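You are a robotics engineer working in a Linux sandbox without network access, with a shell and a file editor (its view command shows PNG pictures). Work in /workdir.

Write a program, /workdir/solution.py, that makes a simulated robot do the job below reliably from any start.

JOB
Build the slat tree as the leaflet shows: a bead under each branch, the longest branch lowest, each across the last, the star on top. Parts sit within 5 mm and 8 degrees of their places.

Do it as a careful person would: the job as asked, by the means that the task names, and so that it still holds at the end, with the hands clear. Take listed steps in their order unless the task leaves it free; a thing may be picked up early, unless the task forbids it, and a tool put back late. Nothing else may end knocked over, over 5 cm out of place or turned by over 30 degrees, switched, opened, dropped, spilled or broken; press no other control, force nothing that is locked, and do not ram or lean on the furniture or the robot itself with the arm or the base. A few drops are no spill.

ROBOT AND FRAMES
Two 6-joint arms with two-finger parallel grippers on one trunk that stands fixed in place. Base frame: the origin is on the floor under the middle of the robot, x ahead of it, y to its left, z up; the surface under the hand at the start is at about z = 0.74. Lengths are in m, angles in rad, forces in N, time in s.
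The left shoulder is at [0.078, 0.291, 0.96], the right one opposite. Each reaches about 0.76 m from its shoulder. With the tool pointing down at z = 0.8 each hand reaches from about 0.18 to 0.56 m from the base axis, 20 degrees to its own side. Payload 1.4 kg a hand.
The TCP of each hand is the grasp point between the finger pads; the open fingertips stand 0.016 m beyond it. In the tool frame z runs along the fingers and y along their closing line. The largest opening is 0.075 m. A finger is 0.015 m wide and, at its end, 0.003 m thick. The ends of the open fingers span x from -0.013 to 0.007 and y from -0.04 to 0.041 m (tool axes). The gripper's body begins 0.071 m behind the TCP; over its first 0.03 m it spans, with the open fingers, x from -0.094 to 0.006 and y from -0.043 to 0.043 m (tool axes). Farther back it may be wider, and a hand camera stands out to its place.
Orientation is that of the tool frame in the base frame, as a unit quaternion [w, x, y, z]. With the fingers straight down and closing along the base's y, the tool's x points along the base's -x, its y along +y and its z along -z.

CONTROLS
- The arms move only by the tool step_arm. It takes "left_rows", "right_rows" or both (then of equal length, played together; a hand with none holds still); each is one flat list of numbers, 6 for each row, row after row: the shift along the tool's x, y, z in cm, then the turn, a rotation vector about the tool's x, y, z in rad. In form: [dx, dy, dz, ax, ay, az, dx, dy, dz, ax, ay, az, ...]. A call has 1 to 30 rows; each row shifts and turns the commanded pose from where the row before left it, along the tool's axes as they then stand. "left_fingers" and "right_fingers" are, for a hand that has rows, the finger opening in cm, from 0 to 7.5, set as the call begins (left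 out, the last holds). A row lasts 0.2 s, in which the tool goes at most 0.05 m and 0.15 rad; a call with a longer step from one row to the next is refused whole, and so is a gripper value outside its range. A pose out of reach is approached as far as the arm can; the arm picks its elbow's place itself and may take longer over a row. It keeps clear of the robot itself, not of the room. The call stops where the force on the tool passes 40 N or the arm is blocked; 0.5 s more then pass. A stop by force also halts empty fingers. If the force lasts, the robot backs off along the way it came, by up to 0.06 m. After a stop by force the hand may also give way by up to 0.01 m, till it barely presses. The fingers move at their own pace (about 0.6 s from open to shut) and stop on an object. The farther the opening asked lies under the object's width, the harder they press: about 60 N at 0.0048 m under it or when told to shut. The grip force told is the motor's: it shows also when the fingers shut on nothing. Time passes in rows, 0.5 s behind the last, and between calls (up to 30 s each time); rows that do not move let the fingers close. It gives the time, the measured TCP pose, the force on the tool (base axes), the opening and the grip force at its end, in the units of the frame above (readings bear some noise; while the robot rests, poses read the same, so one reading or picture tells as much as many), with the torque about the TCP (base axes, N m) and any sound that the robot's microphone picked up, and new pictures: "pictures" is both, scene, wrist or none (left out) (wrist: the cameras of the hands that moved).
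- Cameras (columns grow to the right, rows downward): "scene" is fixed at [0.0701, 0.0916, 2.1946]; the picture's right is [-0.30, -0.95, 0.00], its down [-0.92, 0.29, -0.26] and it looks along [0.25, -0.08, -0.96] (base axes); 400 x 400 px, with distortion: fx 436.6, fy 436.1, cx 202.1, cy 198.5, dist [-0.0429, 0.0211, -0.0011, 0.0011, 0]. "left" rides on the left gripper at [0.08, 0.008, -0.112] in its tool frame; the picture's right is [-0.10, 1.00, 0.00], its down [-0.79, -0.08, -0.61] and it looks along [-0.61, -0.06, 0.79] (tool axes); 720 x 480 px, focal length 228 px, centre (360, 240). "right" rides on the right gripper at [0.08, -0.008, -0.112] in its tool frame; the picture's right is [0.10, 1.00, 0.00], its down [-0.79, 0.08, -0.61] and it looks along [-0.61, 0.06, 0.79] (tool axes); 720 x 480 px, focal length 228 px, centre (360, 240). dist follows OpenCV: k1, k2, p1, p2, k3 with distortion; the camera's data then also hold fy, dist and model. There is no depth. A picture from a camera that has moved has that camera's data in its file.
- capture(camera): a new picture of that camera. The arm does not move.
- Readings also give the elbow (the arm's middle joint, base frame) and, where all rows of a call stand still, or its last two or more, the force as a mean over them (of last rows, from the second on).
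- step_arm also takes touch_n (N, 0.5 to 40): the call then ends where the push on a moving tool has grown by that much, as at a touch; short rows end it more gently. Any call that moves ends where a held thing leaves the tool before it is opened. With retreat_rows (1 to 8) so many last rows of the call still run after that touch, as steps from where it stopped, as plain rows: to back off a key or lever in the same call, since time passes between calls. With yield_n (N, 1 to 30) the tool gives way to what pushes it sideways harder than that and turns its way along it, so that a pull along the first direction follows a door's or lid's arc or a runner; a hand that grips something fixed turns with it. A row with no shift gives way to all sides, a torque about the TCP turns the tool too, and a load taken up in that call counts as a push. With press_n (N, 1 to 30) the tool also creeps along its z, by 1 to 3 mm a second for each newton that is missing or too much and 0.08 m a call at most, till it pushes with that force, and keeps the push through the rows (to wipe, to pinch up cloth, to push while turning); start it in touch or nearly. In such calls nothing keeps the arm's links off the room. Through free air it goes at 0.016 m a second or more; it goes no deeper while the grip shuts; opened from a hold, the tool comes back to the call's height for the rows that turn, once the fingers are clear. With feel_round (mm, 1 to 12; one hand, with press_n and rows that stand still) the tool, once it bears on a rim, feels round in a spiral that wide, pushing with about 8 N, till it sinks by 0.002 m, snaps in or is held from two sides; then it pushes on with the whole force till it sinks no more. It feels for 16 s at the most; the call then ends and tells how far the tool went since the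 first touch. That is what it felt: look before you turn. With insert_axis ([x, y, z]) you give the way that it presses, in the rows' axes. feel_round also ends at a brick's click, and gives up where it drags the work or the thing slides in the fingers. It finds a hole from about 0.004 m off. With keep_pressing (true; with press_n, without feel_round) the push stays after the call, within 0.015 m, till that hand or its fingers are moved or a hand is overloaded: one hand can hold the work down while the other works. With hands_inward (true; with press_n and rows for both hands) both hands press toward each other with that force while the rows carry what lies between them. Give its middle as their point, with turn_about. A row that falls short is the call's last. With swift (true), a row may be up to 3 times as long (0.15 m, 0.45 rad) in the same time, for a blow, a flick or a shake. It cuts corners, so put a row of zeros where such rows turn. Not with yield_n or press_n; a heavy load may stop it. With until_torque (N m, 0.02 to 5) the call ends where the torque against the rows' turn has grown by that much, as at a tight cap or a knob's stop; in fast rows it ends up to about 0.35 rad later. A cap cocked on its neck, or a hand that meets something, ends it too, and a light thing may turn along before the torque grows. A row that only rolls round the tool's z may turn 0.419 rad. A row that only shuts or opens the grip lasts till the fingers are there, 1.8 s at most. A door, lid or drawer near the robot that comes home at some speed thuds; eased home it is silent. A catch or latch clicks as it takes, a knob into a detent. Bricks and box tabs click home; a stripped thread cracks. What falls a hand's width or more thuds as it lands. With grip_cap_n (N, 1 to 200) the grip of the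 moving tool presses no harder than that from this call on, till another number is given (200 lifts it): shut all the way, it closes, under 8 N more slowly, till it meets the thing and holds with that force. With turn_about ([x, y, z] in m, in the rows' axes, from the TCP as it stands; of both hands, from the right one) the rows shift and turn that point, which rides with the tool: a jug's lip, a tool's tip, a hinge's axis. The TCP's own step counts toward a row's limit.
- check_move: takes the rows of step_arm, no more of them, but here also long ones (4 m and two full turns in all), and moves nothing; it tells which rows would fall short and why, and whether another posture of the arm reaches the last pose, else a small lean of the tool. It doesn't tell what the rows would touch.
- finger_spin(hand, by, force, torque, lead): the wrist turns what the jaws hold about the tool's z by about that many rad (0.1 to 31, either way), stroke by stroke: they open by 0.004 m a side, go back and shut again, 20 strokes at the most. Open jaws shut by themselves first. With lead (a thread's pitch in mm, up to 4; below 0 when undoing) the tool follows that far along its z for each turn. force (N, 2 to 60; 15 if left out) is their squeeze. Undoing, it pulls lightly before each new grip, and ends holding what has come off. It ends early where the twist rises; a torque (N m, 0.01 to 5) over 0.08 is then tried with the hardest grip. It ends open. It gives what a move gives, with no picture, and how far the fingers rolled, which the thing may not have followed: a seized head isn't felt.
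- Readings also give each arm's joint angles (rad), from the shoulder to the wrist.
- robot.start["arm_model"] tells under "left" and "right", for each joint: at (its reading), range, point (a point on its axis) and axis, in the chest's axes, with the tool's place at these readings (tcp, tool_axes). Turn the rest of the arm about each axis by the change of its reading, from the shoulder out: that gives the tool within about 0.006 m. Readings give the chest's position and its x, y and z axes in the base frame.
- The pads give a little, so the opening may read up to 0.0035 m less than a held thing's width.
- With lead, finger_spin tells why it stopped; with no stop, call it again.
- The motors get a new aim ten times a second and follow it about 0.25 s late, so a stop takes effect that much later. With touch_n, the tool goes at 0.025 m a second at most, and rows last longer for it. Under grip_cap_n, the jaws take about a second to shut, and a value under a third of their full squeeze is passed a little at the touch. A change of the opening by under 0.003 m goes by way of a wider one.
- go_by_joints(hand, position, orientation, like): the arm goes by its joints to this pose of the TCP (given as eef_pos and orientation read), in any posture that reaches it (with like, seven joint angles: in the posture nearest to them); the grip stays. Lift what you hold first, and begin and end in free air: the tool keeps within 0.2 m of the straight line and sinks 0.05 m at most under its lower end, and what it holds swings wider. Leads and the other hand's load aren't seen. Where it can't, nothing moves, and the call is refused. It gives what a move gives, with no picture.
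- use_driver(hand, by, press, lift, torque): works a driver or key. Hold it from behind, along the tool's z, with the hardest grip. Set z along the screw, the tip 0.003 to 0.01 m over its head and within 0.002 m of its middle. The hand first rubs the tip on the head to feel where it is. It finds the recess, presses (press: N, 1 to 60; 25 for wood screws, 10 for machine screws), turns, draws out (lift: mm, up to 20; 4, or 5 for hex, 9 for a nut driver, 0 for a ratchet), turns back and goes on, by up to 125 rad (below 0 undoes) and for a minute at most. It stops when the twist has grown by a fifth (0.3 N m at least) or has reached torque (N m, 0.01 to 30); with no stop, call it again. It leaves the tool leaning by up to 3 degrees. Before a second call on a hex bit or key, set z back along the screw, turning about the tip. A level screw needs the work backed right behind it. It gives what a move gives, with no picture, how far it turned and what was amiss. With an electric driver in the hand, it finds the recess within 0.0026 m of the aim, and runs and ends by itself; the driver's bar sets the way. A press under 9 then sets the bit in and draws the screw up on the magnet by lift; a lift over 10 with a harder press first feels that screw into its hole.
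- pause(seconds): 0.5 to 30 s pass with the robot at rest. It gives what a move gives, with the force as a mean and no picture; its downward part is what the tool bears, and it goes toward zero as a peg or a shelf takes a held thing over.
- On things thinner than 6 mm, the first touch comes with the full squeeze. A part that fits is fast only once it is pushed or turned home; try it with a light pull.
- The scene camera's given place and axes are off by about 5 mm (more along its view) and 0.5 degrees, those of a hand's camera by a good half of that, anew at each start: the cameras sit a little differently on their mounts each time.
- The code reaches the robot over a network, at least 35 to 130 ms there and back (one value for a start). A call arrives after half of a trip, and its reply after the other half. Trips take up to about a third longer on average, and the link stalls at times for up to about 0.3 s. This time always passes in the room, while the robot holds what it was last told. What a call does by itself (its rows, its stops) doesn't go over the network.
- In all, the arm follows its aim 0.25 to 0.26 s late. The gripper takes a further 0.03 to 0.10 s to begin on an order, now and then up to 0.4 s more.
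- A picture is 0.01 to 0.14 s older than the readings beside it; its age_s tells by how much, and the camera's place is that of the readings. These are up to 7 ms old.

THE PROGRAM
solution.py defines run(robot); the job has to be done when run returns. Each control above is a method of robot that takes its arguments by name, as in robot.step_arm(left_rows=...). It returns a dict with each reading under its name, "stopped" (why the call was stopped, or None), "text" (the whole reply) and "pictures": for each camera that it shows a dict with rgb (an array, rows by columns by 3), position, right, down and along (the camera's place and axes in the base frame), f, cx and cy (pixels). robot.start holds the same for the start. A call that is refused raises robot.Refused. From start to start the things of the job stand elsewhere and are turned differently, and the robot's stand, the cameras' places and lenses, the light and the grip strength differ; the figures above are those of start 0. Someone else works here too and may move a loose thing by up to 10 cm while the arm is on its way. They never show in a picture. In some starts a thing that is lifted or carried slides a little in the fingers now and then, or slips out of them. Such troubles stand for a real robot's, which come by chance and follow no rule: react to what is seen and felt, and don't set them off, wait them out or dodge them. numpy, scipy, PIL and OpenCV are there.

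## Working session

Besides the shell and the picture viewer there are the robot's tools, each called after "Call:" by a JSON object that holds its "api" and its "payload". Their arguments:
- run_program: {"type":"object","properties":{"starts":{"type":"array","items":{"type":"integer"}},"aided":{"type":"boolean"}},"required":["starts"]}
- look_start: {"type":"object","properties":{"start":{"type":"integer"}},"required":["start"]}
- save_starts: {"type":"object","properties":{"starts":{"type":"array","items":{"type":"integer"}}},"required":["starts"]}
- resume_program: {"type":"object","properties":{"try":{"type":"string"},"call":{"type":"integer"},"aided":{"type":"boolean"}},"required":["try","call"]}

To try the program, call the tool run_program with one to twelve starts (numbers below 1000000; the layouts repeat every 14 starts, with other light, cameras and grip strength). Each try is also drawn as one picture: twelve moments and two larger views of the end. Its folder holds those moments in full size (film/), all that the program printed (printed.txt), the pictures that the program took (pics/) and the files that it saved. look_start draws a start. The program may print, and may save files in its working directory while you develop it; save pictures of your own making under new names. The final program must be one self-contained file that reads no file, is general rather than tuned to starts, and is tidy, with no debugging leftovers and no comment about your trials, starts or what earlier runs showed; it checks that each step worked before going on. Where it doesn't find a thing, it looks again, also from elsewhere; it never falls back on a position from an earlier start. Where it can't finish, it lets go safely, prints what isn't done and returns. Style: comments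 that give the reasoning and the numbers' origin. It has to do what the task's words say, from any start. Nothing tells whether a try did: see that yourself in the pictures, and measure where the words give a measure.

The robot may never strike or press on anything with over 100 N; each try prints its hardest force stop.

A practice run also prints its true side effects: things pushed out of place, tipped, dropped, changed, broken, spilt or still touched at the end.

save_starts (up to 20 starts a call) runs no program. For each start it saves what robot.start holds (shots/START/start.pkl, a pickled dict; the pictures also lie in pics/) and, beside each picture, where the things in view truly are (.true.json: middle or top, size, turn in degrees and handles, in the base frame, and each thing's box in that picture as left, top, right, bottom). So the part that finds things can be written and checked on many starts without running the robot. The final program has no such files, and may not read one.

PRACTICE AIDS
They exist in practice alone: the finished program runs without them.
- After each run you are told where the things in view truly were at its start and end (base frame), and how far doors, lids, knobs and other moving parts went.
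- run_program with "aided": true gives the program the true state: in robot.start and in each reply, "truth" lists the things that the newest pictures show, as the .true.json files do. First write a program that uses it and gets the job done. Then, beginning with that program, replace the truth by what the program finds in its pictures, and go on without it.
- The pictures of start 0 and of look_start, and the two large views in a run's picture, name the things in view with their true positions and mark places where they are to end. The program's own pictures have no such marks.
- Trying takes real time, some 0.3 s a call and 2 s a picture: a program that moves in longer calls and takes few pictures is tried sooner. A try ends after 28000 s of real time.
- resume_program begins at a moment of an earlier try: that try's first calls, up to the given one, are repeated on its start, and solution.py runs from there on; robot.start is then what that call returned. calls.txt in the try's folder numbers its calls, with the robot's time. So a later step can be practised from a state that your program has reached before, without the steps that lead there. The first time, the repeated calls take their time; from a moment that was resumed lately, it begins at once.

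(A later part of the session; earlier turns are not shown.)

```bash
cd /workdir && ls && wc -l src/*.py dev/*.py && cat build.sh
```

```text
__pycache__
build.sh
cmp.py
col.py
dev
m_scene.png
mm.py
mont.py
pics
pnp0.py
runs
shots
solution.py
src
start0
sum.py
v1.png
v2.png
   137 src/a_geom.py
   118 src/b_parts.py
   161 src/c_arm.py
   331 src/d_see.py
   140 src/e_scene.py
   229 src/f_move.py
   159 src/g_plan.py
   136 src/h_build.py
    37 dev/arm0.py
    30 dev/dbg.py
    28 dev/e1.py
    43 dev/e2.py
    15 dev/e3.py
    33 dev/e4.py
    46 dev/f1.py
    47 dev/fake.py
    11 dev/k1.py
     8 dev/k2.py
     7 dev/k3.py
    20 dev/k4.py
    12 dev/k5.py
    67 dev/kin.py
    46 dev/lib.py
    48 dev/m1.py
    21 dev/m2.py
    25 dev/m3.py
    30 dev/m4.py
    30 dev/m5.py
    30 dev/m6.py
    15 dev/q1.py
    21 dev/rec.py
    48 dev/s1.py
     9 dev/t1.py
    17 dev/t2.py
     6 dev/v1.py
    17 dev/v2.py
    17 dev/v3.py
    32 dev/v4.py
     8 dev/v5.py
    11 dev/v6.py
    10 dev/v7.py
    73 dev/vis0.py
  2329 total
#!/bin/bash
# build.sh [dev files...]: src + dev extras -> solution.py
cd /workdir; cat src/*.py "$@" > solution.py; python3 -m py_compile solution.py
```

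```bash
cd /workdir && cat src/a_geom.py src/b_parts.py
```

```text
import math
from functools import cached_property
from itertools import product

import cv2
import numpy as np
from scipy.spatial import ConvexHull
from scipy.spatial.transform import Rotation

# ---------------------------------------------------------------- geometry

DEG = math.pi / 180
UP = np.array([0.0, 0.0, 1.0])


def rot_x(a):
    c, s = math.cos(a), math.sin(a)
    return np.array([[1, 0, 0], [0, c, -s], [0, s, c]])


def rot_y(a):
    c, s = math.cos(a), math.sin(a)
    return np.array([[c, 0, s], [0, 1, 0], [-s, 0, c]])


def rot_z(a):
    c, s = math.cos(a), math.sin(a)
    return np.array([[c, -s, 0], [s, c, 0], [0, 0, 1]])


def rot(vector):
    return cv2.Rodrigues(np.array(vector, float))[0]


def rotvec(R):
    return Rotation.from_matrix(R).as_rotvec()


def pose(R=np.eye(3), p=(0, 0, 0)):
    T = np.eye(4)
    T[:3, :3], T[:3, 3] = R, p
    return T


def inv(T):
    return pose(T[:3, :3].T, -T[:3, :3].T @ T[:3, 3])


def apply(T, points):
    return points @ T[:3, :3].T + T[:3, 3]


def shifted(T, by):
    return pose(T[:3, :3], T[:3, 3] + by)


def nudge(x):
    """The pose for six numbers: a rotation vector, then a shift."""
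    return pose(rot(x[:3]), x[3:])


def twists(T):
    """Turns about a pose's axes and shifts along them, as turns and shifts about the base's origin."""
    R, (x, y, z) = T[:3, :3], T[:3, 3]
    out = np.zeros((6, 6))
    out[:3, :3] = out[3:, 3:] = R
    out[3:, :3] = np.array([[0, -z, y], [z, 0, -x], [-y, x, 0]]) @ R
    return out


def between(A, B, step):
    """Poses on the straight way from A (left out) to B; 1 rad counts as 0.3 m."""
    turn, shift = rotvec(A[:3, :3].T @ B[:3, :3]), B[:3, 3] - A[:3, 3]
    n = max(1, math.ceil(max(norm(shift), 0.3 * norm(turn)) / step))
    return [pose(A[:3, :3] @ rot(turn * i / n), A[:3, 3] + shift * i / n) for i in range(1, n + 1)]


def norm(v):
    return float(np.linalg.norm(v))


def wrap(a, period=2 * math.pi):
    return (a + period / 2) % period - period / 2


def yaw_of(T):
    return math.atan2(T[1, 0], T[0, 0])


def ramp(x, low, high):
    return np.clip((x - low) / (high - low), 0, 1)


def hand_axes(yaw, lean):
    """Tool axes with a level closing line; the fingers point down and, by lean, toward yaw."""
    return rot_z(yaw) @ rot_y(math.pi - lean)


def box(xs, ys, zs):
    return np.array(list(product(xs, ys, zs)), float)


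def circle(radius, z, n=24):
    a = np.arange(n) * 2 * math.pi / n
    return np.c_[radius * np.cos(a), radius * np.sin(a), np.full(n, z)]


class Solid:
    """A convex piece. It gives outlines, hides things from a camera and tells clearances."""

    def __init__(self, *corners):
        self.corners = np.vstack(corners)
        hull = ConvexHull(self.corners)
        planes = np.unique(hull.equations.round(6), axis=0)
        self.normals, self.offsets = planes[:, :3], planes[:, 3]
        self.middle = self.corners.mean(0)
        self.radius = np.linalg.norm(self.corners - self.middle, axis=1).max()
        gap = 0.005 if np.ptp(self.corners, axis=0).min() < 0.04 else 0.02
        edges = {tuple(sorted((s[i], s[i - 1]))) for s in hull.simplices for i in range(3)}
        dots = np.vstack([np.linspace(a, b, 2 + int(norm(a - b) / gap))
                          for a, b in self.corners[sorted(edges)]])
        self.dots = dots[np.unique((dots / gap).round(), axis=0, return_index=True)[1]]

    def clearance(self, points):
        """Least distance of the points from the solid (never too large; 0.05 m at most)."""
        near = points[((points - self.middle) ** 2).sum(1) < (self.radius + 0.05) ** 2]
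        return (near @ self.normals.T + self.offsets).max(1).min(initial=0.05)

    def hides(self, eye, points, grow):
        """Which points the solid, grown by a margin, hides from the eye."""
        height = self.normals @ eye + self.offsets - grow
        slope = (points - eye) @ self.normals.T + 1e-12
        cross = -height / slope
        enter = np.where(slope < 0, cross, 0).max(1).clip(0)
        return enter < np.where(slope > 0, cross, 1).min(1).clip(max=1)


# ---------------------------------------------------------------- the kit
# All sizes are the kit's own, in m, measured in close pictures of its parts.

TABLE_Z = 0.74
TRAY_HALF, TRAY_FLOOR, TRAY_RIM = (0.155, 0.135), 0.004, 0.014
STAND_RADIUS, STAND_HEIGHT, STAND_DEPTH = 0.0625, 0.036, 0.028
TRUNK_LENGTH, TRUNK_WIDTH = 0.237, 0.010
BEAD_WIDTH, BEAD_HEIGHT = 0.027, 0.016
BRANCH_WIDTH, BRANCH_HEIGHT, BRANCH_POINT = 0.024, 0.012, 0.011
BRANCH_LENGTHS = (0.180, 0.158, 0.136, 0.114, 0.092, 0.070, 0.048)
STAR_HEIGHT, STAR_WIDTH, STAR_DEPTH = 0.062, 0.014, 0.013


class Shape:
    """A part's form about its middle, z up as in the finished tree.

    rims: level rings on its top, as (corners, colour inside). rests: the ways in
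    which it can lie, as (turn, height of the middle), the usual one first.
    period: the turn about z after which it looks the same.
    """

    def __init__(self, kind, solids, width=0.0, height=0.0, rests=(), period=0.0, rims=(), length=0.0):
        self.kind, self.solids, self.width, self.height = kind, solids, width, height
        self.rests, self.period, self.rims, self.length = rests, period, rims, length
        self.corners = np.vstack([s.corners for s in solids])
        self.dots = np.vstack([s.dots for s in solids])
        self.name = f"{length * 1000:.0f} mm branch" if kind == "branch" else kind


def square(side, z):
    return box((-side / 2, side / 2), (-side / 2, side / 2), [z])


def branch_shape(length):
    x, y, z = length / 2, BRANCH_WIDTH / 2, BRANCH_HEIGHT / 2
    slat = Solid(box((-x, x), [0], (-z, z)), box((BRANCH_POINT - x, x - BRANCH_POINT), (-y, y), (-z, z)))
    return Shape("branch", [slat], BRANCH_WIDTH, BRANCH_HEIGHT, [(np.eye(3), z), (rot_x(90 * DEG), y)],
                 math.pi, [(square(0.0105, z), "dark")], length)


def star_solids():
    """Five points (radii 29 and 14 mm, 33 mm up) on a round socket (24 mm wide, 18 mm high)."""
    foot = -STAR_HEIGHT / 2
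    kite = np.array([[r * math.sin(a), y, r * math.cos(a)] for y in (-STAR_WIDTH / 2, STAR_WIDTH / 2)
                     for r, a in ((0.029, 0), (0.014, 36 * DEG), (0.014, -36 * DEG), (0, 0))])
    points = [Solid(kite @ rot_y(72 * DEG * k) + (foot + 0.033) * UP) for k in range(5)]
    return points + [Solid(circle(0.012, foot), circle(0.012, foot + 0.018))]


STAND = Shape("stand", [Solid(*(circle(STAND_RADIUS, z * STAND_HEIGHT) for z in (-0.5, 0.5)))],
              2 * STAND_RADIUS, STAND_HEIGHT, [(np.eye(3), STAND_HEIGHT / 2)], math.pi / 2,
              [(circle(0.0603, STAND_HEIGHT / 2, 48), "light"), (square(0.0105, STAND_HEIGHT / 2 - 0.001), "dark")])
# Both ends of the trunk taper to half its width over their last 4 mm.
TRUNK = Shape("trunk", [Solid(*(square(side * TRUNK_WIDTH, end * (TRUNK_LENGTH / 2 - back))
                                for end in (-1, 1) for side, back in ((0.5, 0), (1, 0.004))))],
              TRUNK_WIDTH, TRUNK_LENGTH, [(rot_y(90 * DEG), TRUNK_WIDTH / 2)], math.pi / 2)
BEAD = Shape("bead", [Solid(*(circle(math.sqrt(BEAD_WIDTH ** 2 / 4 - z * z), z)
                              for z in np.linspace(-0.5, 0.5, 7) * BEAD_HEIGHT))],
             BEAD_WIDTH, BEAD_HEIGHT, [(np.eye(3), BEAD_HEIGHT / 2), (rot_x(90 * DEG), BEAD_WIDTH / 2)],
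             0.0, [(circle(0.0075, BEAD_HEIGHT / 2), "dark")])
BRANCHES = [branch_shape(length) for length in BRANCH_LENGTHS]
STAR = Shape("star", star_solids(), STAR_WIDTH, STAR_HEIGHT,
             [(np.eye(3), STAR_HEIGHT / 2), (rot_x(96.5 * DEG), 0.0105)], math.pi)
# The leaflet's order: stand, trunk, then a bead and a branch seven times, then the star.
STACK = [shape for branch in BRANCHES for shape in (BEAD, branch)] + [STAR]
KIT = [STAND, TRUNK] + STACK


class Estimate:
    """A pose that a fit may change: a first guess, and how far off it may be (rad, m, own axes).

    With a parent (the hand that holds a part, the trunk that bears it) it rides on that.
    """

    parent = None

    def expect(self, local, spread=np.zeros(6)):
        self.guess, self.spread, self.x = local, np.array(spread, float), np.zeros(6)
        self.update()
        return self

    def update(self):
        self.local = self.guess @ nudge(self.x * self.spread)

    @property
    def T(self):
        return self.parent.T @ self.local if self.parent else self.local

    def levers(self):
        """For each estimate that it depends on, how that one's numbers move it."""
        return {self: twists(self.T) * self.spread, **(self.parent.levers() if self.parent else {})}


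class Part(Estimate):
    def __init__(self, shape, local, parent=None):
        self.shape, self.parent = shape, parent
        self.expect(local)

    def attach(self, parent):
        T, self.parent = self.T, parent
        self.expect(inv(parent.T) @ T if parent else T)

    def loosen(self, shift, turn, rise=0.0, tilt=0.0):
        """Let a fit move it: level shift, turn about the vertical, rise and tilt."""
        vertical = np.arange(3) == abs(self.T[2, :3]).argmax()
        spread = np.r_[np.where(vertical, turn, tilt), np.where(vertical, rise, shift)]
        spread[2] *= self.shape.period > 0
        return self.expect(self.local, spread)

    @property
    def xy(self):
        return self.T[:2, 3]

    def pieces(self):
        T = self.T
        return [(solid, T) for solid in self.shape.solids]
```

```bash
cd /workdir && cat src/c_arm.py
```

```text
# ---------------------------------------------------------------- the arms

JOINTS = [0, 1, 3, 4, 5, 6]  # of the seven readings, the third belongs to no real joint
# Link sizes, as arm_model gives them: the two shoulder axes lie 0.02 m apart, then come
# upper arm, forearm, the wrist's link and the TCP's place from the wrist's last two axes.
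SHOULDER, UPPER_ARM, FOREARM, WRIST = 0.02, 0.264, np.array([0.245, 0, 0.06]), 0.074
TCP_OFFSET = np.array([0.044, 0, 0.1663])
LINK_MASSES = (1.2, 1.0, 0.45, 0.4, 0.6)  # rough, in kg: the calibration scales their effect
LINK_SOLIDS = (Solid(box((-0.035, 0.035), (-0.045, 0.045), (0, 0.30))),
               Solid(box((-0.03, 0.28), (-0.04, 0.04), (0.025, 0.095))),
               Solid(box((-0.03, 0.105), (-0.035, 0.035), (-0.03, 0.10))))
# Gripper body (the task's figures), wrist motor, and the camera with its rod, in tool axes.
HAND_SOLIDS = [Solid(box((-0.094, 0.006), (-0.05, 0.05), (-0.101, -0.071))),
               Solid(box((-0.09, -0.014), (-0.03, 0.03), (-0.17, -0.10)))]
CAMERA_SOLIDS = [Solid(box((-0.012, 0.012), (-0.02, 0.02), (-0.022, 0)) @ rot_y(38 * DEG) + [0.08, 0, -0.112]),
                 Solid(box((-0.014, 0.08), (-0.012, 0.012), (-0.135, -0.118)))]
# A fingertip's outline as its camera sees it; y counts outward from the pad.
FINGER_LINE = np.array([[5.5, 19.6, -40], [5.5, 7.7, -11.6], [5.5, 2.8, 15.7],
                        [5.5, 0.45, 15.7], [-9.0, 0.45, 15.7], [-39.0, 0.45, -30]]) / 1000
FINGER_SOLIDS = {side: [Solid(*(box((back, 0.0055), (0, side * thick), [z]) for back, thick, z in pair))
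                        for pair in (((-0.009, 0.003, 0.0157), (-0.027, 0.008, -0.012)),
                                     ((-0.027, 0.008, -0.012), (-0.052, 0.024, -0.05)),
                                     ((-0.052, 0.024, -0.05), (-0.094, 0.036, -0.074)))]
                 for side in (-1, 1)}

# What lies between the motors' readings and the true pose, as (usual value, spread): the
# joints' zeros; their give under gravity (per N m), play under gravity and give under
# friction; the tilt and shift of the arm's foot; the camera's seat. The spreads cover the
# task's "some millimetres and 2 to 6 degrees"; the survey fits all of it anew.
ERRORS = {"zero": (np.zeros(6), np.array([0.4, 0.8, 0.8, 3, 2.5, 2.5]) * DEG),
          "sag": (np.array([0, 0.04, 0.06, 0.22, 0.03, 0]) * DEG, np.array([0, 0.03, 0.07, 0.12, 0.1, 0]) * DEG),
          "play": (np.array([0, 0, 0, 0.1, 0.13, 0]) * DEG, np.array([0, 0, 0, 0.08, 0.07, 0]) * DEG),
          "drag": (np.array([-0.1, -0.13, -0.12, -0.09, -0.2, -0.08]), np.full(6, 0.05)),
          "foot": (np.array([0, -0.9 * DEG, 0, 0, 0, 0]), np.r_[0.4 * DEG, 0.5 * DEG, 0, 0.012, 0.006, 0.008]),
          "camera": (np.zeros(6), np.repeat([0.25 * DEG, 0.003], 3))}
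ERROR_MEAN, ERROR_SPREAD = (np.array([pair[i] for pair in ERRORS.values()]) for i in (0, 1))


def hand_pieces(tool, opening, camera=True):
    fingers = [(solid, shifted(tool, tool[:3, 1] * side * opening / 2))
               for side, solids in FINGER_SOLIDS.items() for solid in solids]
    return fingers + [(solid, tool) for solid in HAND_SOLIDS + CAMERA_SOLIDS * camera]


class Posture:
    """One reading of an arm, with all that its true pose depends on."""

    def __init__(self, arm, reply):
        w, x, y, z = reply[arm.name + "_orientation"]
        self.read = pose(Rotation.from_quat([x, y, z, w]).as_matrix(), reply[arm.name + "_eef_pos"])
        self.q = arm.solve(self.read)[0]
        self.opening = reply[arm.name + "_gripper_width"]
        self.force = np.array(reply[arm.name + "_contact_force"])
        self.torque = arm.gravity(self.q)
        self.lag = np.zeros(6)


class Arm:
    def __init__(self, name, start):
        self.name, self.side = name, 1 if name == "left" else -1
        model = start["arm_model"][name]
        self.limits = np.array(model["range"])[JOINTS]
        self.foot = np.array(start["chest position"]) + np.array(model["point"][0]) * [1, 1, 0]
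        self.now = Posture(self, start)
        self.aim, self.aim_known = self.now.read, True  # rows count from the commanded pose
        self.heading = np.zeros(6)  # from -1 to 1, the way that each joint last went
        picture = start["pictures"][name]
        axes = Rotation.from_matrix(np.array([picture[k] for k in ("right", "down", "along")]).T)
        self.given_mount = inv(self.now.read) @ pose(axes.as_matrix(), picture["position"])
        self.x = np.zeros(ERROR_MEAN.size)
        self.white = None
        self.held = None
        self.update()

    def update(self):
        self.errors = dict(zip(ERRORS, ERROR_MEAN + ERROR_SPREAD * self.x.reshape(-1, 6)))
        self.base = pose(p=self.foot) @ nudge(self.errors["foot"]) @ pose(p=-self.foot)
        self.mount = self.given_mount @ nudge(self.errors["camera"])

    def frames(self, q):
        """Frames of upper arm, forearm, wrist and tool for these joint angles."""
        R = rot_z(-self.side * q[0])
        upper = pose(R @ rot_y(q[1]), self.foot + SHOULDER * R[:, 0])
        fore = upper @ pose(rot_y(q[2] - math.pi / 2), UPPER_ARM * UP)
        wrist = fore @ pose(rot_y(q[3]), FOREARM)
        R = rot_z(self.side * (q[4] - math.pi / 2)) @ rot_x(-self.side * q[5]) @ rot_y(math.pi / 2)
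        return upper, fore, wrist, wrist @ pose(R, R @ TCP_OFFSET + [WRIST, 0, 0])

    def solve(self, tool):
        """Joint angles (elbow up) for a tool pose, and how much of the arm's length is to spare."""
        R = tool[:3, :3]
        x, y, z = tool[:3, 3] - R @ TCP_OFFSET - self.foot
        bearing = math.atan2(y, x)
        R = rot_z(-bearing) @ R
        pitch = math.pi / 2 + math.atan2(-R[0, 2], -R[2, 2])
        swing = math.asin(max(-1, min(1, R[1, 2])))
        R = (rot_y(pitch) @ rot_z(swing)).T @ R
        out, up = math.hypot(x, y) - SHOULDER - WRIST * math.cos(pitch), z + WRIST * math.sin(pitch)
        a, b, span = UPPER_ARM, norm(FOREARM), math.hypot(out, up)
        raised = math.atan2(up, out) + math.acos(min(1, (a * a + span * span - b * b) / (2 * a * span)))
        fore = (math.atan2(up - a * math.sin(raised), out - a * math.cos(raised))
                - math.atan2(FOREARM[2], FOREARM[0]))
        q = np.array([-self.side * bearing, math.pi / 2 - raised, raised - fore, pitch + fore,
                      math.pi / 2 + self.side * swing, -self.side * math.atan2(R[2, 1], R[1, 1])])
        return q, a + b - span

    def gravity(self, q):
        """The torque of the arm's weight about each joint."""
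        upper, fore, wrist, tool = self.frames(q)
        joints = [upper[:3, 3], fore[:3, 3], wrist[:3, 3], apply(tool, -TCP_OFFSET)]
        centres = np.array([(a + b) / 2 for a, b in zip(joints, joints[1:])]
                           + [joints[3] + d * tool[:3, 2] for d in (0.016, 0.076)])
        torque = np.zeros(6)
        for j, axis in enumerate([upper[:3, 1]] * 3 + [self.side * wrist[:3, 2]]):
            lever = np.dot(LINK_MASSES[j:], centres[j:] - joints[j])
            torque[j + 1] = 9.8 * (lever[0] * axis[1] - lever[1] * axis[0])
        return torque

    def slack(self, torque):
        """True joint angles less the motors', at rest."""
        return self.errors["zero"] + self.errors["sag"] * torque + self.errors["play"] * np.tanh(torque / 0.1)

    def true_tool(self, posture):
        q = posture.q + self.slack(posture.torque) + self.errors["drag"] * posture.lag
        return self.base @ self.frames(q)[-1]

    def levers(self, posture):
        """How each of the errors moves the tool."""
        upper, fore, wrist, tool = self.true_frames(posture.q)
        knuckle = apply(tool, -TCP_OFFSET)
        axes = np.array([-self.side * UP, upper[:3, 1], fore[:3, 1], wrist[:3, 1],
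                         self.side * wrist[:3, 2], -self.side * tool[:3, 2]])
        joints = np.c_[axes, np.cross([self.foot, upper[:3, 3], fore[:3, 3], wrist[:3, 3], knuckle, knuckle], axes)].T
        blocks = [joints * k for k in (1, posture.torque, np.tanh(posture.torque / 0.1), posture.lag)]
        return np.hstack(blocks + [twists(pose(p=self.foot)), np.zeros((6, 6))]) * ERROR_SPREAD.ravel()

    @property
    def tool(self):
        return self.true_tool(self.now)

    def motors_for(self, tool):
        """Motor angles that truly bring the tool there, and the room left to the arm's limits.

        Room is in rad; 1 mm of length to spare counts as 0.01 rad.
        """
        q, spare = self.solve(inv(self.base) @ tool)
        if spare < 0:
            return q, 10 * spare
        q = q - self.slack(self.gravity(q))
        return q, min(10 * spare, (q - self.limits[:, 0]).min(), (self.limits[:, 1] - q).min())

    def true_frames(self, q):
        return [self.base @ T for T in self.frames(q + self.slack(self.gravity(q)))]

    def pieces(self, q=None, load=True):
        """The arm's solids and those of what it holds, at these motor angles or as it stands."""
        *links, tool = self.true_frames(self.now.q if q is None else q)
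        held = [(solid, tool @ self.held.local) for solid in self.held.shape.solids] if load and self.held else []
        return list(zip(LINK_SOLIDS, links)) + hand_pieces(tool, self.now.opening) + held
```

```bash
cd /workdir && cat src/d_see.py
```

```text
# ---------------------------------------------------------------- seeing

VIEW_SPREAD = np.repeat([0.15 * DEG, 0.0006], 3)  # what the calibrated arm model leaves open
EDGE_NOISE = 0.4  # px


def tint(rgb):
    """log(R/G) and log(G/B): they tell colours apart however bright the light is."""
    logs = np.log(cv2.GaussianBlur(rgb.astype(np.float32), (0, 0), 0.6) + 4)
    return logs[..., :2] - logs[..., 1:]


def likeness(kind, maps):
    """From 0 to 1, how well pixels have a kind of part's colour.

    Against the grey table the tints are: branch -0.17, 0.28; bead 0.15, 0.25;
    stand 0.22, 0.33; trunk and bark 0.19, 0.16; star 0.24, 0.85.
    """
    red, yellow = maps[..., 1], maps[..., 2]
    if kind == "branch":
        return ramp(-red, 0.03, 0.13) * ramp(yellow, 0, 0.1)
    if kind == "star":
        return ramp(yellow, 0.3, 0.6) * ramp(red, 0.03, 0.1)
    if kind == "trunk":
        return ramp(red, 0.04, 0.15) * ramp(red - 0.62 * yellow, -0.02, 0.04)
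    return ramp(red + 0.3 * yellow, 0.06, 0.18) * ramp(red - 0.36 * yellow, -0.01, 0.02)


def hull_of(pixels):
    return cv2.convexHull(np.float32(pixels))[:, 0]


def summit(curves, at):
    """The places of the curves' peaks near these indices, between the samples."""
    at = at.clip(1, curves.shape[1] - 2)
    a, b, c = (curves[np.arange(len(at)), at + k] for k in (-1, 0, 1))
    return at + np.clip(0.5 * (a - c) / np.minimum(a - 2 * b + c, -1e-6), -1, 1)


def unhidden(eye, points, pieces):
    """Which of these points lie behind none of the pieces."""
    seen = np.ones(len(points), bool)
    if len(points) and pieces:
        rays = points - eye
        rays /= np.linalg.norm(rays, axis=1)[:, None]
        middles = np.array([apply(T, solid.middle) for solid, T in pieces]) - eye
        miss = (middles ** 2).sum(1) - (middles @ rays.T).max(1).clip(0) ** 2
        for (solid, T), squared in zip(pieces, miss):
            if squared < (solid.radius + 0.003) ** 2:
                back = inv(T)
                seen &= ~solid.hides(apply(back, eye), apply(back, points), 0.0012)
    return seen


class View(Estimate):
    """A hand camera's picture. Its pose T is that of the tool when it was taken."""

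    def __init__(self, arm, picture, other):
        self.arm, self.posture = arm, arm.now
        self.f, self.centre = picture["f"], np.array([picture["cx"], picture["cy"]]) - 0.5
        rgb = picture["rgb"]
        self.size = np.array(rgb.shape[1::-1])
        self.expect(np.eye(4), VIEW_SPREAD)
        self.other_arm = other.pieces(load=False)
        tints = tint(rgb)
        if arm.white is None:  # the camera's colour cast, from the table's brighter half
            u, v = self.pixels_of(box(np.arange(0.3, 0.7, 0.01), np.arange(-0.4, 0.4, 0.01), [TABLE_Z])).T
            light = rgb[v, u].max(1)
            arm.white = np.median(tints[v, u][(light > np.percentile(light[light < 235], 30)) & (light < 235)], 0)
        self.maps = np.dstack([rgb @ np.float32([0.299, 0.587, 0.114]), tints - arm.white])

    def update(self):
        super().update()
        self.tool = self.arm.true_tool(self.posture) @ self.local
        self.camera = self.tool @ self.arm.mount
        self.eye = self.camera[:3, 3]

    @property
    def T(self):
        return self.tool

    def levers(self):
        return {self: twists(self.T) * self.spread, self.arm: self.arm_levers}

    @cached_property
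    def arm_levers(self):
        return self.arm.levers(self.posture)

    def camera_levers(self):
        seat = twists(self.camera) * ERROR_SPREAD[-1]
        return {**self.levers(), self.arm: np.hstack([self.arm_levers[:, :-6], seat])}

    def ahead(self, points):
        return (points - self.eye) @ self.camera[:3, :3]

    def project(self, points):
        Q = self.ahead(points)
        return Q[..., :2] / np.maximum(Q[..., 2:], 1e-3) * self.f + self.centre

    def frames(self, pixels, border=4):
        return ((pixels > border) & (pixels < self.size - 1 - border)).all(-1)

    def pixels_of(self, points):
        pixels = self.project(points)
        return pixels[self.frames(pixels)].round().astype(int)

    def drop(self, pixels, z):
        """Where the pixels' rays meet the level z (far away for rays that rise)."""
        rays = np.c_[(np.atleast_2d(pixels) - self.centre) / self.f, np.ones(np.size(pixels) // 2)] @ self.camera[:3, :3].T
        return self.eye + rays * (self.eye[2] - z) / np.maximum(-rays[:, 2:], 1e-3)

    def robot(self):
        return hand_pieces(self.T, self.posture.opening, camera=False) + self.other_arm

    def cover(self, pieces, grow):
        """A mask of the pixels that the pieces cover, grown by so many pixels."""
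        mask = np.zeros(self.maps.shape[:2], np.uint8)
        for solid, T in pieces:
            points = apply(T, np.vstack([solid.corners, solid.dots]))
            points = points[self.ahead(points)[:, 2] > 0.005]
            if len(points):
                cv2.fillConvexPoly(mask, np.int32(hull_of(self.project(points)).round()), 1)
        return cv2.dilate(mask, np.ones((2 * grow + 1,) * 2)) > 0

    def along(self, corners, gap=2.5):
        """Points every few pixels on the corners' outline, and its outward normals in the picture."""
        depth, pixels = self.ahead(corners)[:, 2], self.project(corners)
        if depth.min() < 0.01:
            return np.zeros((0, 3)), np.zeros((0, 2))
        a = cv2.convexHull(np.float32(pixels), returnPoints=False)[:, 0]
        b = np.roll(a, -1)
        sides = pixels[b] - pixels[a]
        lengths = np.linalg.norm(sides, axis=1) + 1e-9
        ends = np.cumsum(lengths)
        spots = np.arange(gap / 2, ends[-1], max(gap, ends[-1] / 400))
        k = np.searchsorted(ends, spots)
        a, b, share = a[k], b[k], 1 - (ends[k] - spots) / lengths[k]
        share = share * depth[a] / (share * depth[a] + (1 - share) * depth[b])
        points = corners[a] + (corners[b] - corners[a]) * share[:, None]
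        inside = self.frames(self.project(points))
        return points[inside], (sides[k, ::-1] * [1, -1] / lengths[k, None])[inside]

    def edges(self, kind, pixels, normals, reach):
        """Search along the normals for a part's edge; gives the edge's pixels and where there was one.

        Colour tells which edge is the part's, but is blurred; brightness then tells its exact place.
        """
        steps = np.arange(-reach - 3, reach + 3.1, 0.5)
        lines = pixels[:, None] + normals[:, None] * steps[:, None]
        profiles = sum(cv2.remap(self.maps, np.float32(lines + normals[:, None, ::-1] * [side, -side]), None,
                                 cv2.INTER_CUBIC, borderMode=cv2.BORDER_REPLICATE) for side in (-1, 0, 1)) / 3
        steps, each = steps[6:-6], np.arange(len(pixels))
        slope = profiles[:, 7:-5, 0] - profiles[:, 5:-7, 0]
        if kind in ("dark", "light"):
            slope = slope if kind == "dark" else -slope
            best = slope.argmax(1)
            found = (slope[each, best] > 8) & (best > 0) & (best < len(steps) - 1)
            place = summit(slope, best)
        else:
            total = np.cumsum(likeness(kind, profiles), axis=1)
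            fall = (total[:, 5:-7] - total[:, :-12] - total[:, 11:-1] + total[:, 6:-6]) / 5
            rough = (fall - 0.1 * abs(steps) / reach).argmax(1)
            found, slope = fall[each, rough] > 0.35, abs(slope)
            best = (slope * np.exp(-0.5 * ((steps - steps[rough, None]) / 1.3) ** 2)).argmax(1)
            place = np.where(slope[each, best] > 5, summit(slope, best), summit(fall, rough))
        return pixels + normals * (steps[0] + 0.5 * place)[:, None], found


class Marks:
    """Points of a thing (its own axes) and the pixels where a view shows them.

    Only the miss along each normal counts. Neighbours on an outline err alike, so
    many of them weigh little more than a few.
    """

    def __init__(self, view, thing, points, pixels, normals, noise, sought=0, circular=False, kind=None):
        self.view, self.thing, self.points, self.pixels, self.normals = view, thing, points, pixels, normals
        self.noise, self.sought, self.circular, self.kind = noise, sought, circular, kind
        self.weight = (1 + len(points) / 10) ** -0.7 / noise ** 2

    def misses(self):
        return ((self.view.project(apply(self.thing.T, self.points)) - self.pixels) * self.normals).sum(1)

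    def hits(self):
        return np.exp(-0.5 * self.misses() ** 2).sum()

    def equations(self):
        """Normal equations for a small motion of the thing against the camera; far misses weigh little."""
        view, misses, T = self.view, self.misses(), self.thing.T
        points = apply(T, self.points)
        Q = view.ahead(points)
        pull = np.c_[self.normals, -(self.normals * Q[:, :2]).sum(1) / Q[:, 2]] * view.f / Q[:, 2:]
        pull = pull @ view.camera[:3, :3].T
        J = np.c_[np.cross(points, pull), pull, misses]
        if self.circular:  # a circle tells nothing about a turn round its axis
            J[:, :3] -= np.outer(J[:, :6] @ twists(T)[:, 2], T[:3, 2])
        weights = self.weight / (1 + (misses / (2 * self.noise)) ** 2)
        common = weights @ J  # blur moves all of an outline in or out: that much tells nothing
        both = (J.T * weights) @ J - np.outer(common, common) / (weights.sum() + EDGE_NOISE ** -2)
        return both[:6, :6], both[:6, 6]


def agreement(marks, thing):
    """The share of a thing's visible outline that the pictures bear out, and that outline's size."""
    mine = [m for m in marks if m.thing is thing]
    sought = sum(m.sought for m in mine)
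    return sum(m.hits() for m in mine) / max(sought, 1), sought


def fit(marks, free, rounds=3):
    """Gauss-Newton: change the free estimates (arms before views) till the marks agree."""
    ends = np.cumsum([len(e.x) for e in free])
    columns = {e: np.arange(end - len(e.x), end) for e, end in zip(free, ends)}
    for _ in range(rounds):
        H, g = np.eye(ends[-1]), np.concatenate([e.x for e in free])
        for m in marks:
            levers = m.thing.levers()
            for e, lever in m.view.camera_levers().items():
                levers[e] = levers.get(e, 0) - lever
            used = [e for e in levers if e in columns]
            if used and len(m.points):
                A, b = m.equations()
                L, at = np.hstack([levers[e] for e in used]), np.concatenate([columns[e] for e in used])
                H[np.ix_(at, at)] += L.T @ A @ L
                g[at] += L.T @ b
        step = np.linalg.solve(H, g)
        for e in free:
            e.x = e.x - step[columns[e]]
            e.update()


def trace(view, part, scene, reach):
    """Marks on a part's outline and rims, sought within so many pixels of where it should be."""
    T, shape = part.T, part.shape
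    if not view.frames(view.project(apply(T, shape.dots))).any():
        return []
    eye = apply(inv(T), view.eye)
    hiders = view.robot() + [piece for p in scene if p is not part for piece in p.pieces()]
    lines = [(solid.corners, shape.kind) for solid in shape.solids]
    flattened = view.f * (abs(eye[2]) - shape.height / 2) / (eye @ eye)  # px for 1 m on its top face
    lines += [(rim * [1, 1, np.sign(eye[2])], kind) for rim, kind in shape.rims if np.ptp(rim[:, 0]) * flattened > 3.5]
    marks = []
    for corners, kind in lines:
        points, normals = view.along(apply(T, corners))
        seen, own = unhidden(view.eye, points, hiders), apply(inv(T), points)
        for solid in shape.solids:
            if kind == shape.kind and solid.corners is not corners:
                seen &= ~solid.hides(eye, 2 * own - eye, 0.0002)
        if seen.any():
            pixels, found = view.edges(kind, view.project(points[seen]), normals[seen],
                                       reach if kind == shape.kind else min(reach, 3))
            marks.append(Marks(view, part, own[seen][found], pixels[found], normals[seen][found],
                               max(EDGE_NOISE, reach / 5), seen.sum(), len(corners) >= 24, kind))
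    return marks


def trace_fingers(view, reach):
    """Marks on the black fingers' outline: they tell how the camera sits on the hand."""
    spans = ((0.1, 0.85, 10), (0.2, 0.9, 8), (0.4, 0.6, 3), (0.3, 0.7, 3), (0.1, 1, 14))
    line = FINGER_LINE + [0, view.posture.opening / 2, 0]
    points, ways = (np.array(column) for column in zip(
        *((a + (b - a) * share, b - a) for a, b, span in zip(line, line[1:], spans) for share in np.linspace(*span))))
    points, ways = np.vstack([points, points * [1, -1, 1]]), np.vstack([ways, ways * [-1, 1, -1]])
    pixels = view.project(apply(view.T, points))
    normals = (view.project(apply(view.T, points + ways / 100)) - pixels)[:, ::-1] * [-1, 1]
    normals /= np.linalg.norm(normals, axis=1)[:, None]
    pixels, found = view.edges("dark", pixels, normals, reach)
    return Marks(view, view, points[found], pixels[found], normals[found], max(EDGE_NOISE, reach / 5))


def match(views, parts, scene, free, reaches):
    """Trace the parts and fit, seeking more narrowly each time; gives the last marks."""
    for reach in reaches:
        marks = [m for view in views for part in parts for m in trace(view, part, scene, reach)]
        fit(marks, free, 2)
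    return marks


def lying(shape, rest, yaw, xy, floor):
    """The pose of a part that lies in one of its ways, its length along yaw."""
    turn, height = shape.rests[rest]
    return pose(rot_z(yaw) @ turn, [*xy, floor + height])


def guesses(view, outline, shapes, fallen):
    """For a blob's outline: the shapes and poses that could show so, each with its overlap."""
    floor = TABLE_Z + TRAY_FLOOR / 2
    xy, (length, width), angle = cv2.minAreaRect(np.float32(view.drop(outline, floor + 0.007)[:, :2]))
    yaw, area = (angle + 90 * (width > length)) * DEG, cv2.contourArea(outline)
    if norm(xy - view.eye[:2]) > min(0.55, 3.5 * (view.eye[2] - floor)):
        return
    for shape in shapes:
        for rest in range(len(shape.rests) if fallen else 1):
            turns = 12 if shape is STAR or (shape is BEAD and rest) else 1
            for turn in np.arange(turns) * math.pi * (1 + rest) / turns:
                T = lying(shape, rest, yaw + turn, xy, floor)
                for _ in range(2):
                    model = hull_of(view.project(apply(T, shape.corners)))
                    if not 0.4 < cv2.contourArea(model) / area < 2.5:
                        break
                    spots = [view.drop(o, T[2, 3]) for o in (outline, model)]
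                    T = shifted(T, np.subtract(*((s.min(0) + s.max(0)) / 2 for s in spots)))
                else:
                    model = hull_of(view.project(apply(T, shape.corners)))
                    common = cv2.intersectConvexConvex(outline, model)[0]
                    yield common / (area + cv2.contourArea(model) - common), Part(shape, T)


def sightings(view, shapes, known=(), fallen=False):
    """Parts of these shapes that lie in plain view, other than the known ones, with their scores."""
    blind = view.cover(view.robot(), 2)
    taken = view.cover([piece for p in known for piece in p.pieces()], 2)
    seen = []
    for kind in sorted({shape.kind for shape in shapes}):
        mask = np.uint8((likeness(kind, view.maps) > 0.5) & (view.maps[..., 0] > 12) & ~taken)
        mask = cv2.morphologyEx(mask, cv2.MORPH_OPEN, cv2.getStructuringElement(cv2.MORPH_CROSS, (3, 3)))
        for contour in cv2.findContours(mask, cv2.RETR_EXTERNAL, cv2.CHAIN_APPROX_NONE)[0]:
            contour = contour[:, 0]
            if cv2.contourArea(contour) < 25 or not view.frames(contour, 1).all() or blind[tuple(contour.T[::-1])].any():
                continue
            outline = hull_of(np.vstack([contour + d for d in ((0.5, 0), (-0.5, 0), (0, 0.5), (0, -0.5))]))
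            options = guesses(view, outline, {shape for shape in shapes if shape.kind == kind}, fallen)
            scored = []
            for overlap, part in sorted(options, key=lambda option: -option[0])[:3]:
                if overlap > 0.55:
                    marks = match([view], [part], known, [part.loosen(0.005, 0.15, 0.004, 0.05)], (4, 3, 2))
                    scored.append((agreement(marks, part)[0], part))
            seen += sorted((s for s in scored if s[0] > 0.55), key=lambda s: -s[0])[:1]
    return seen
```

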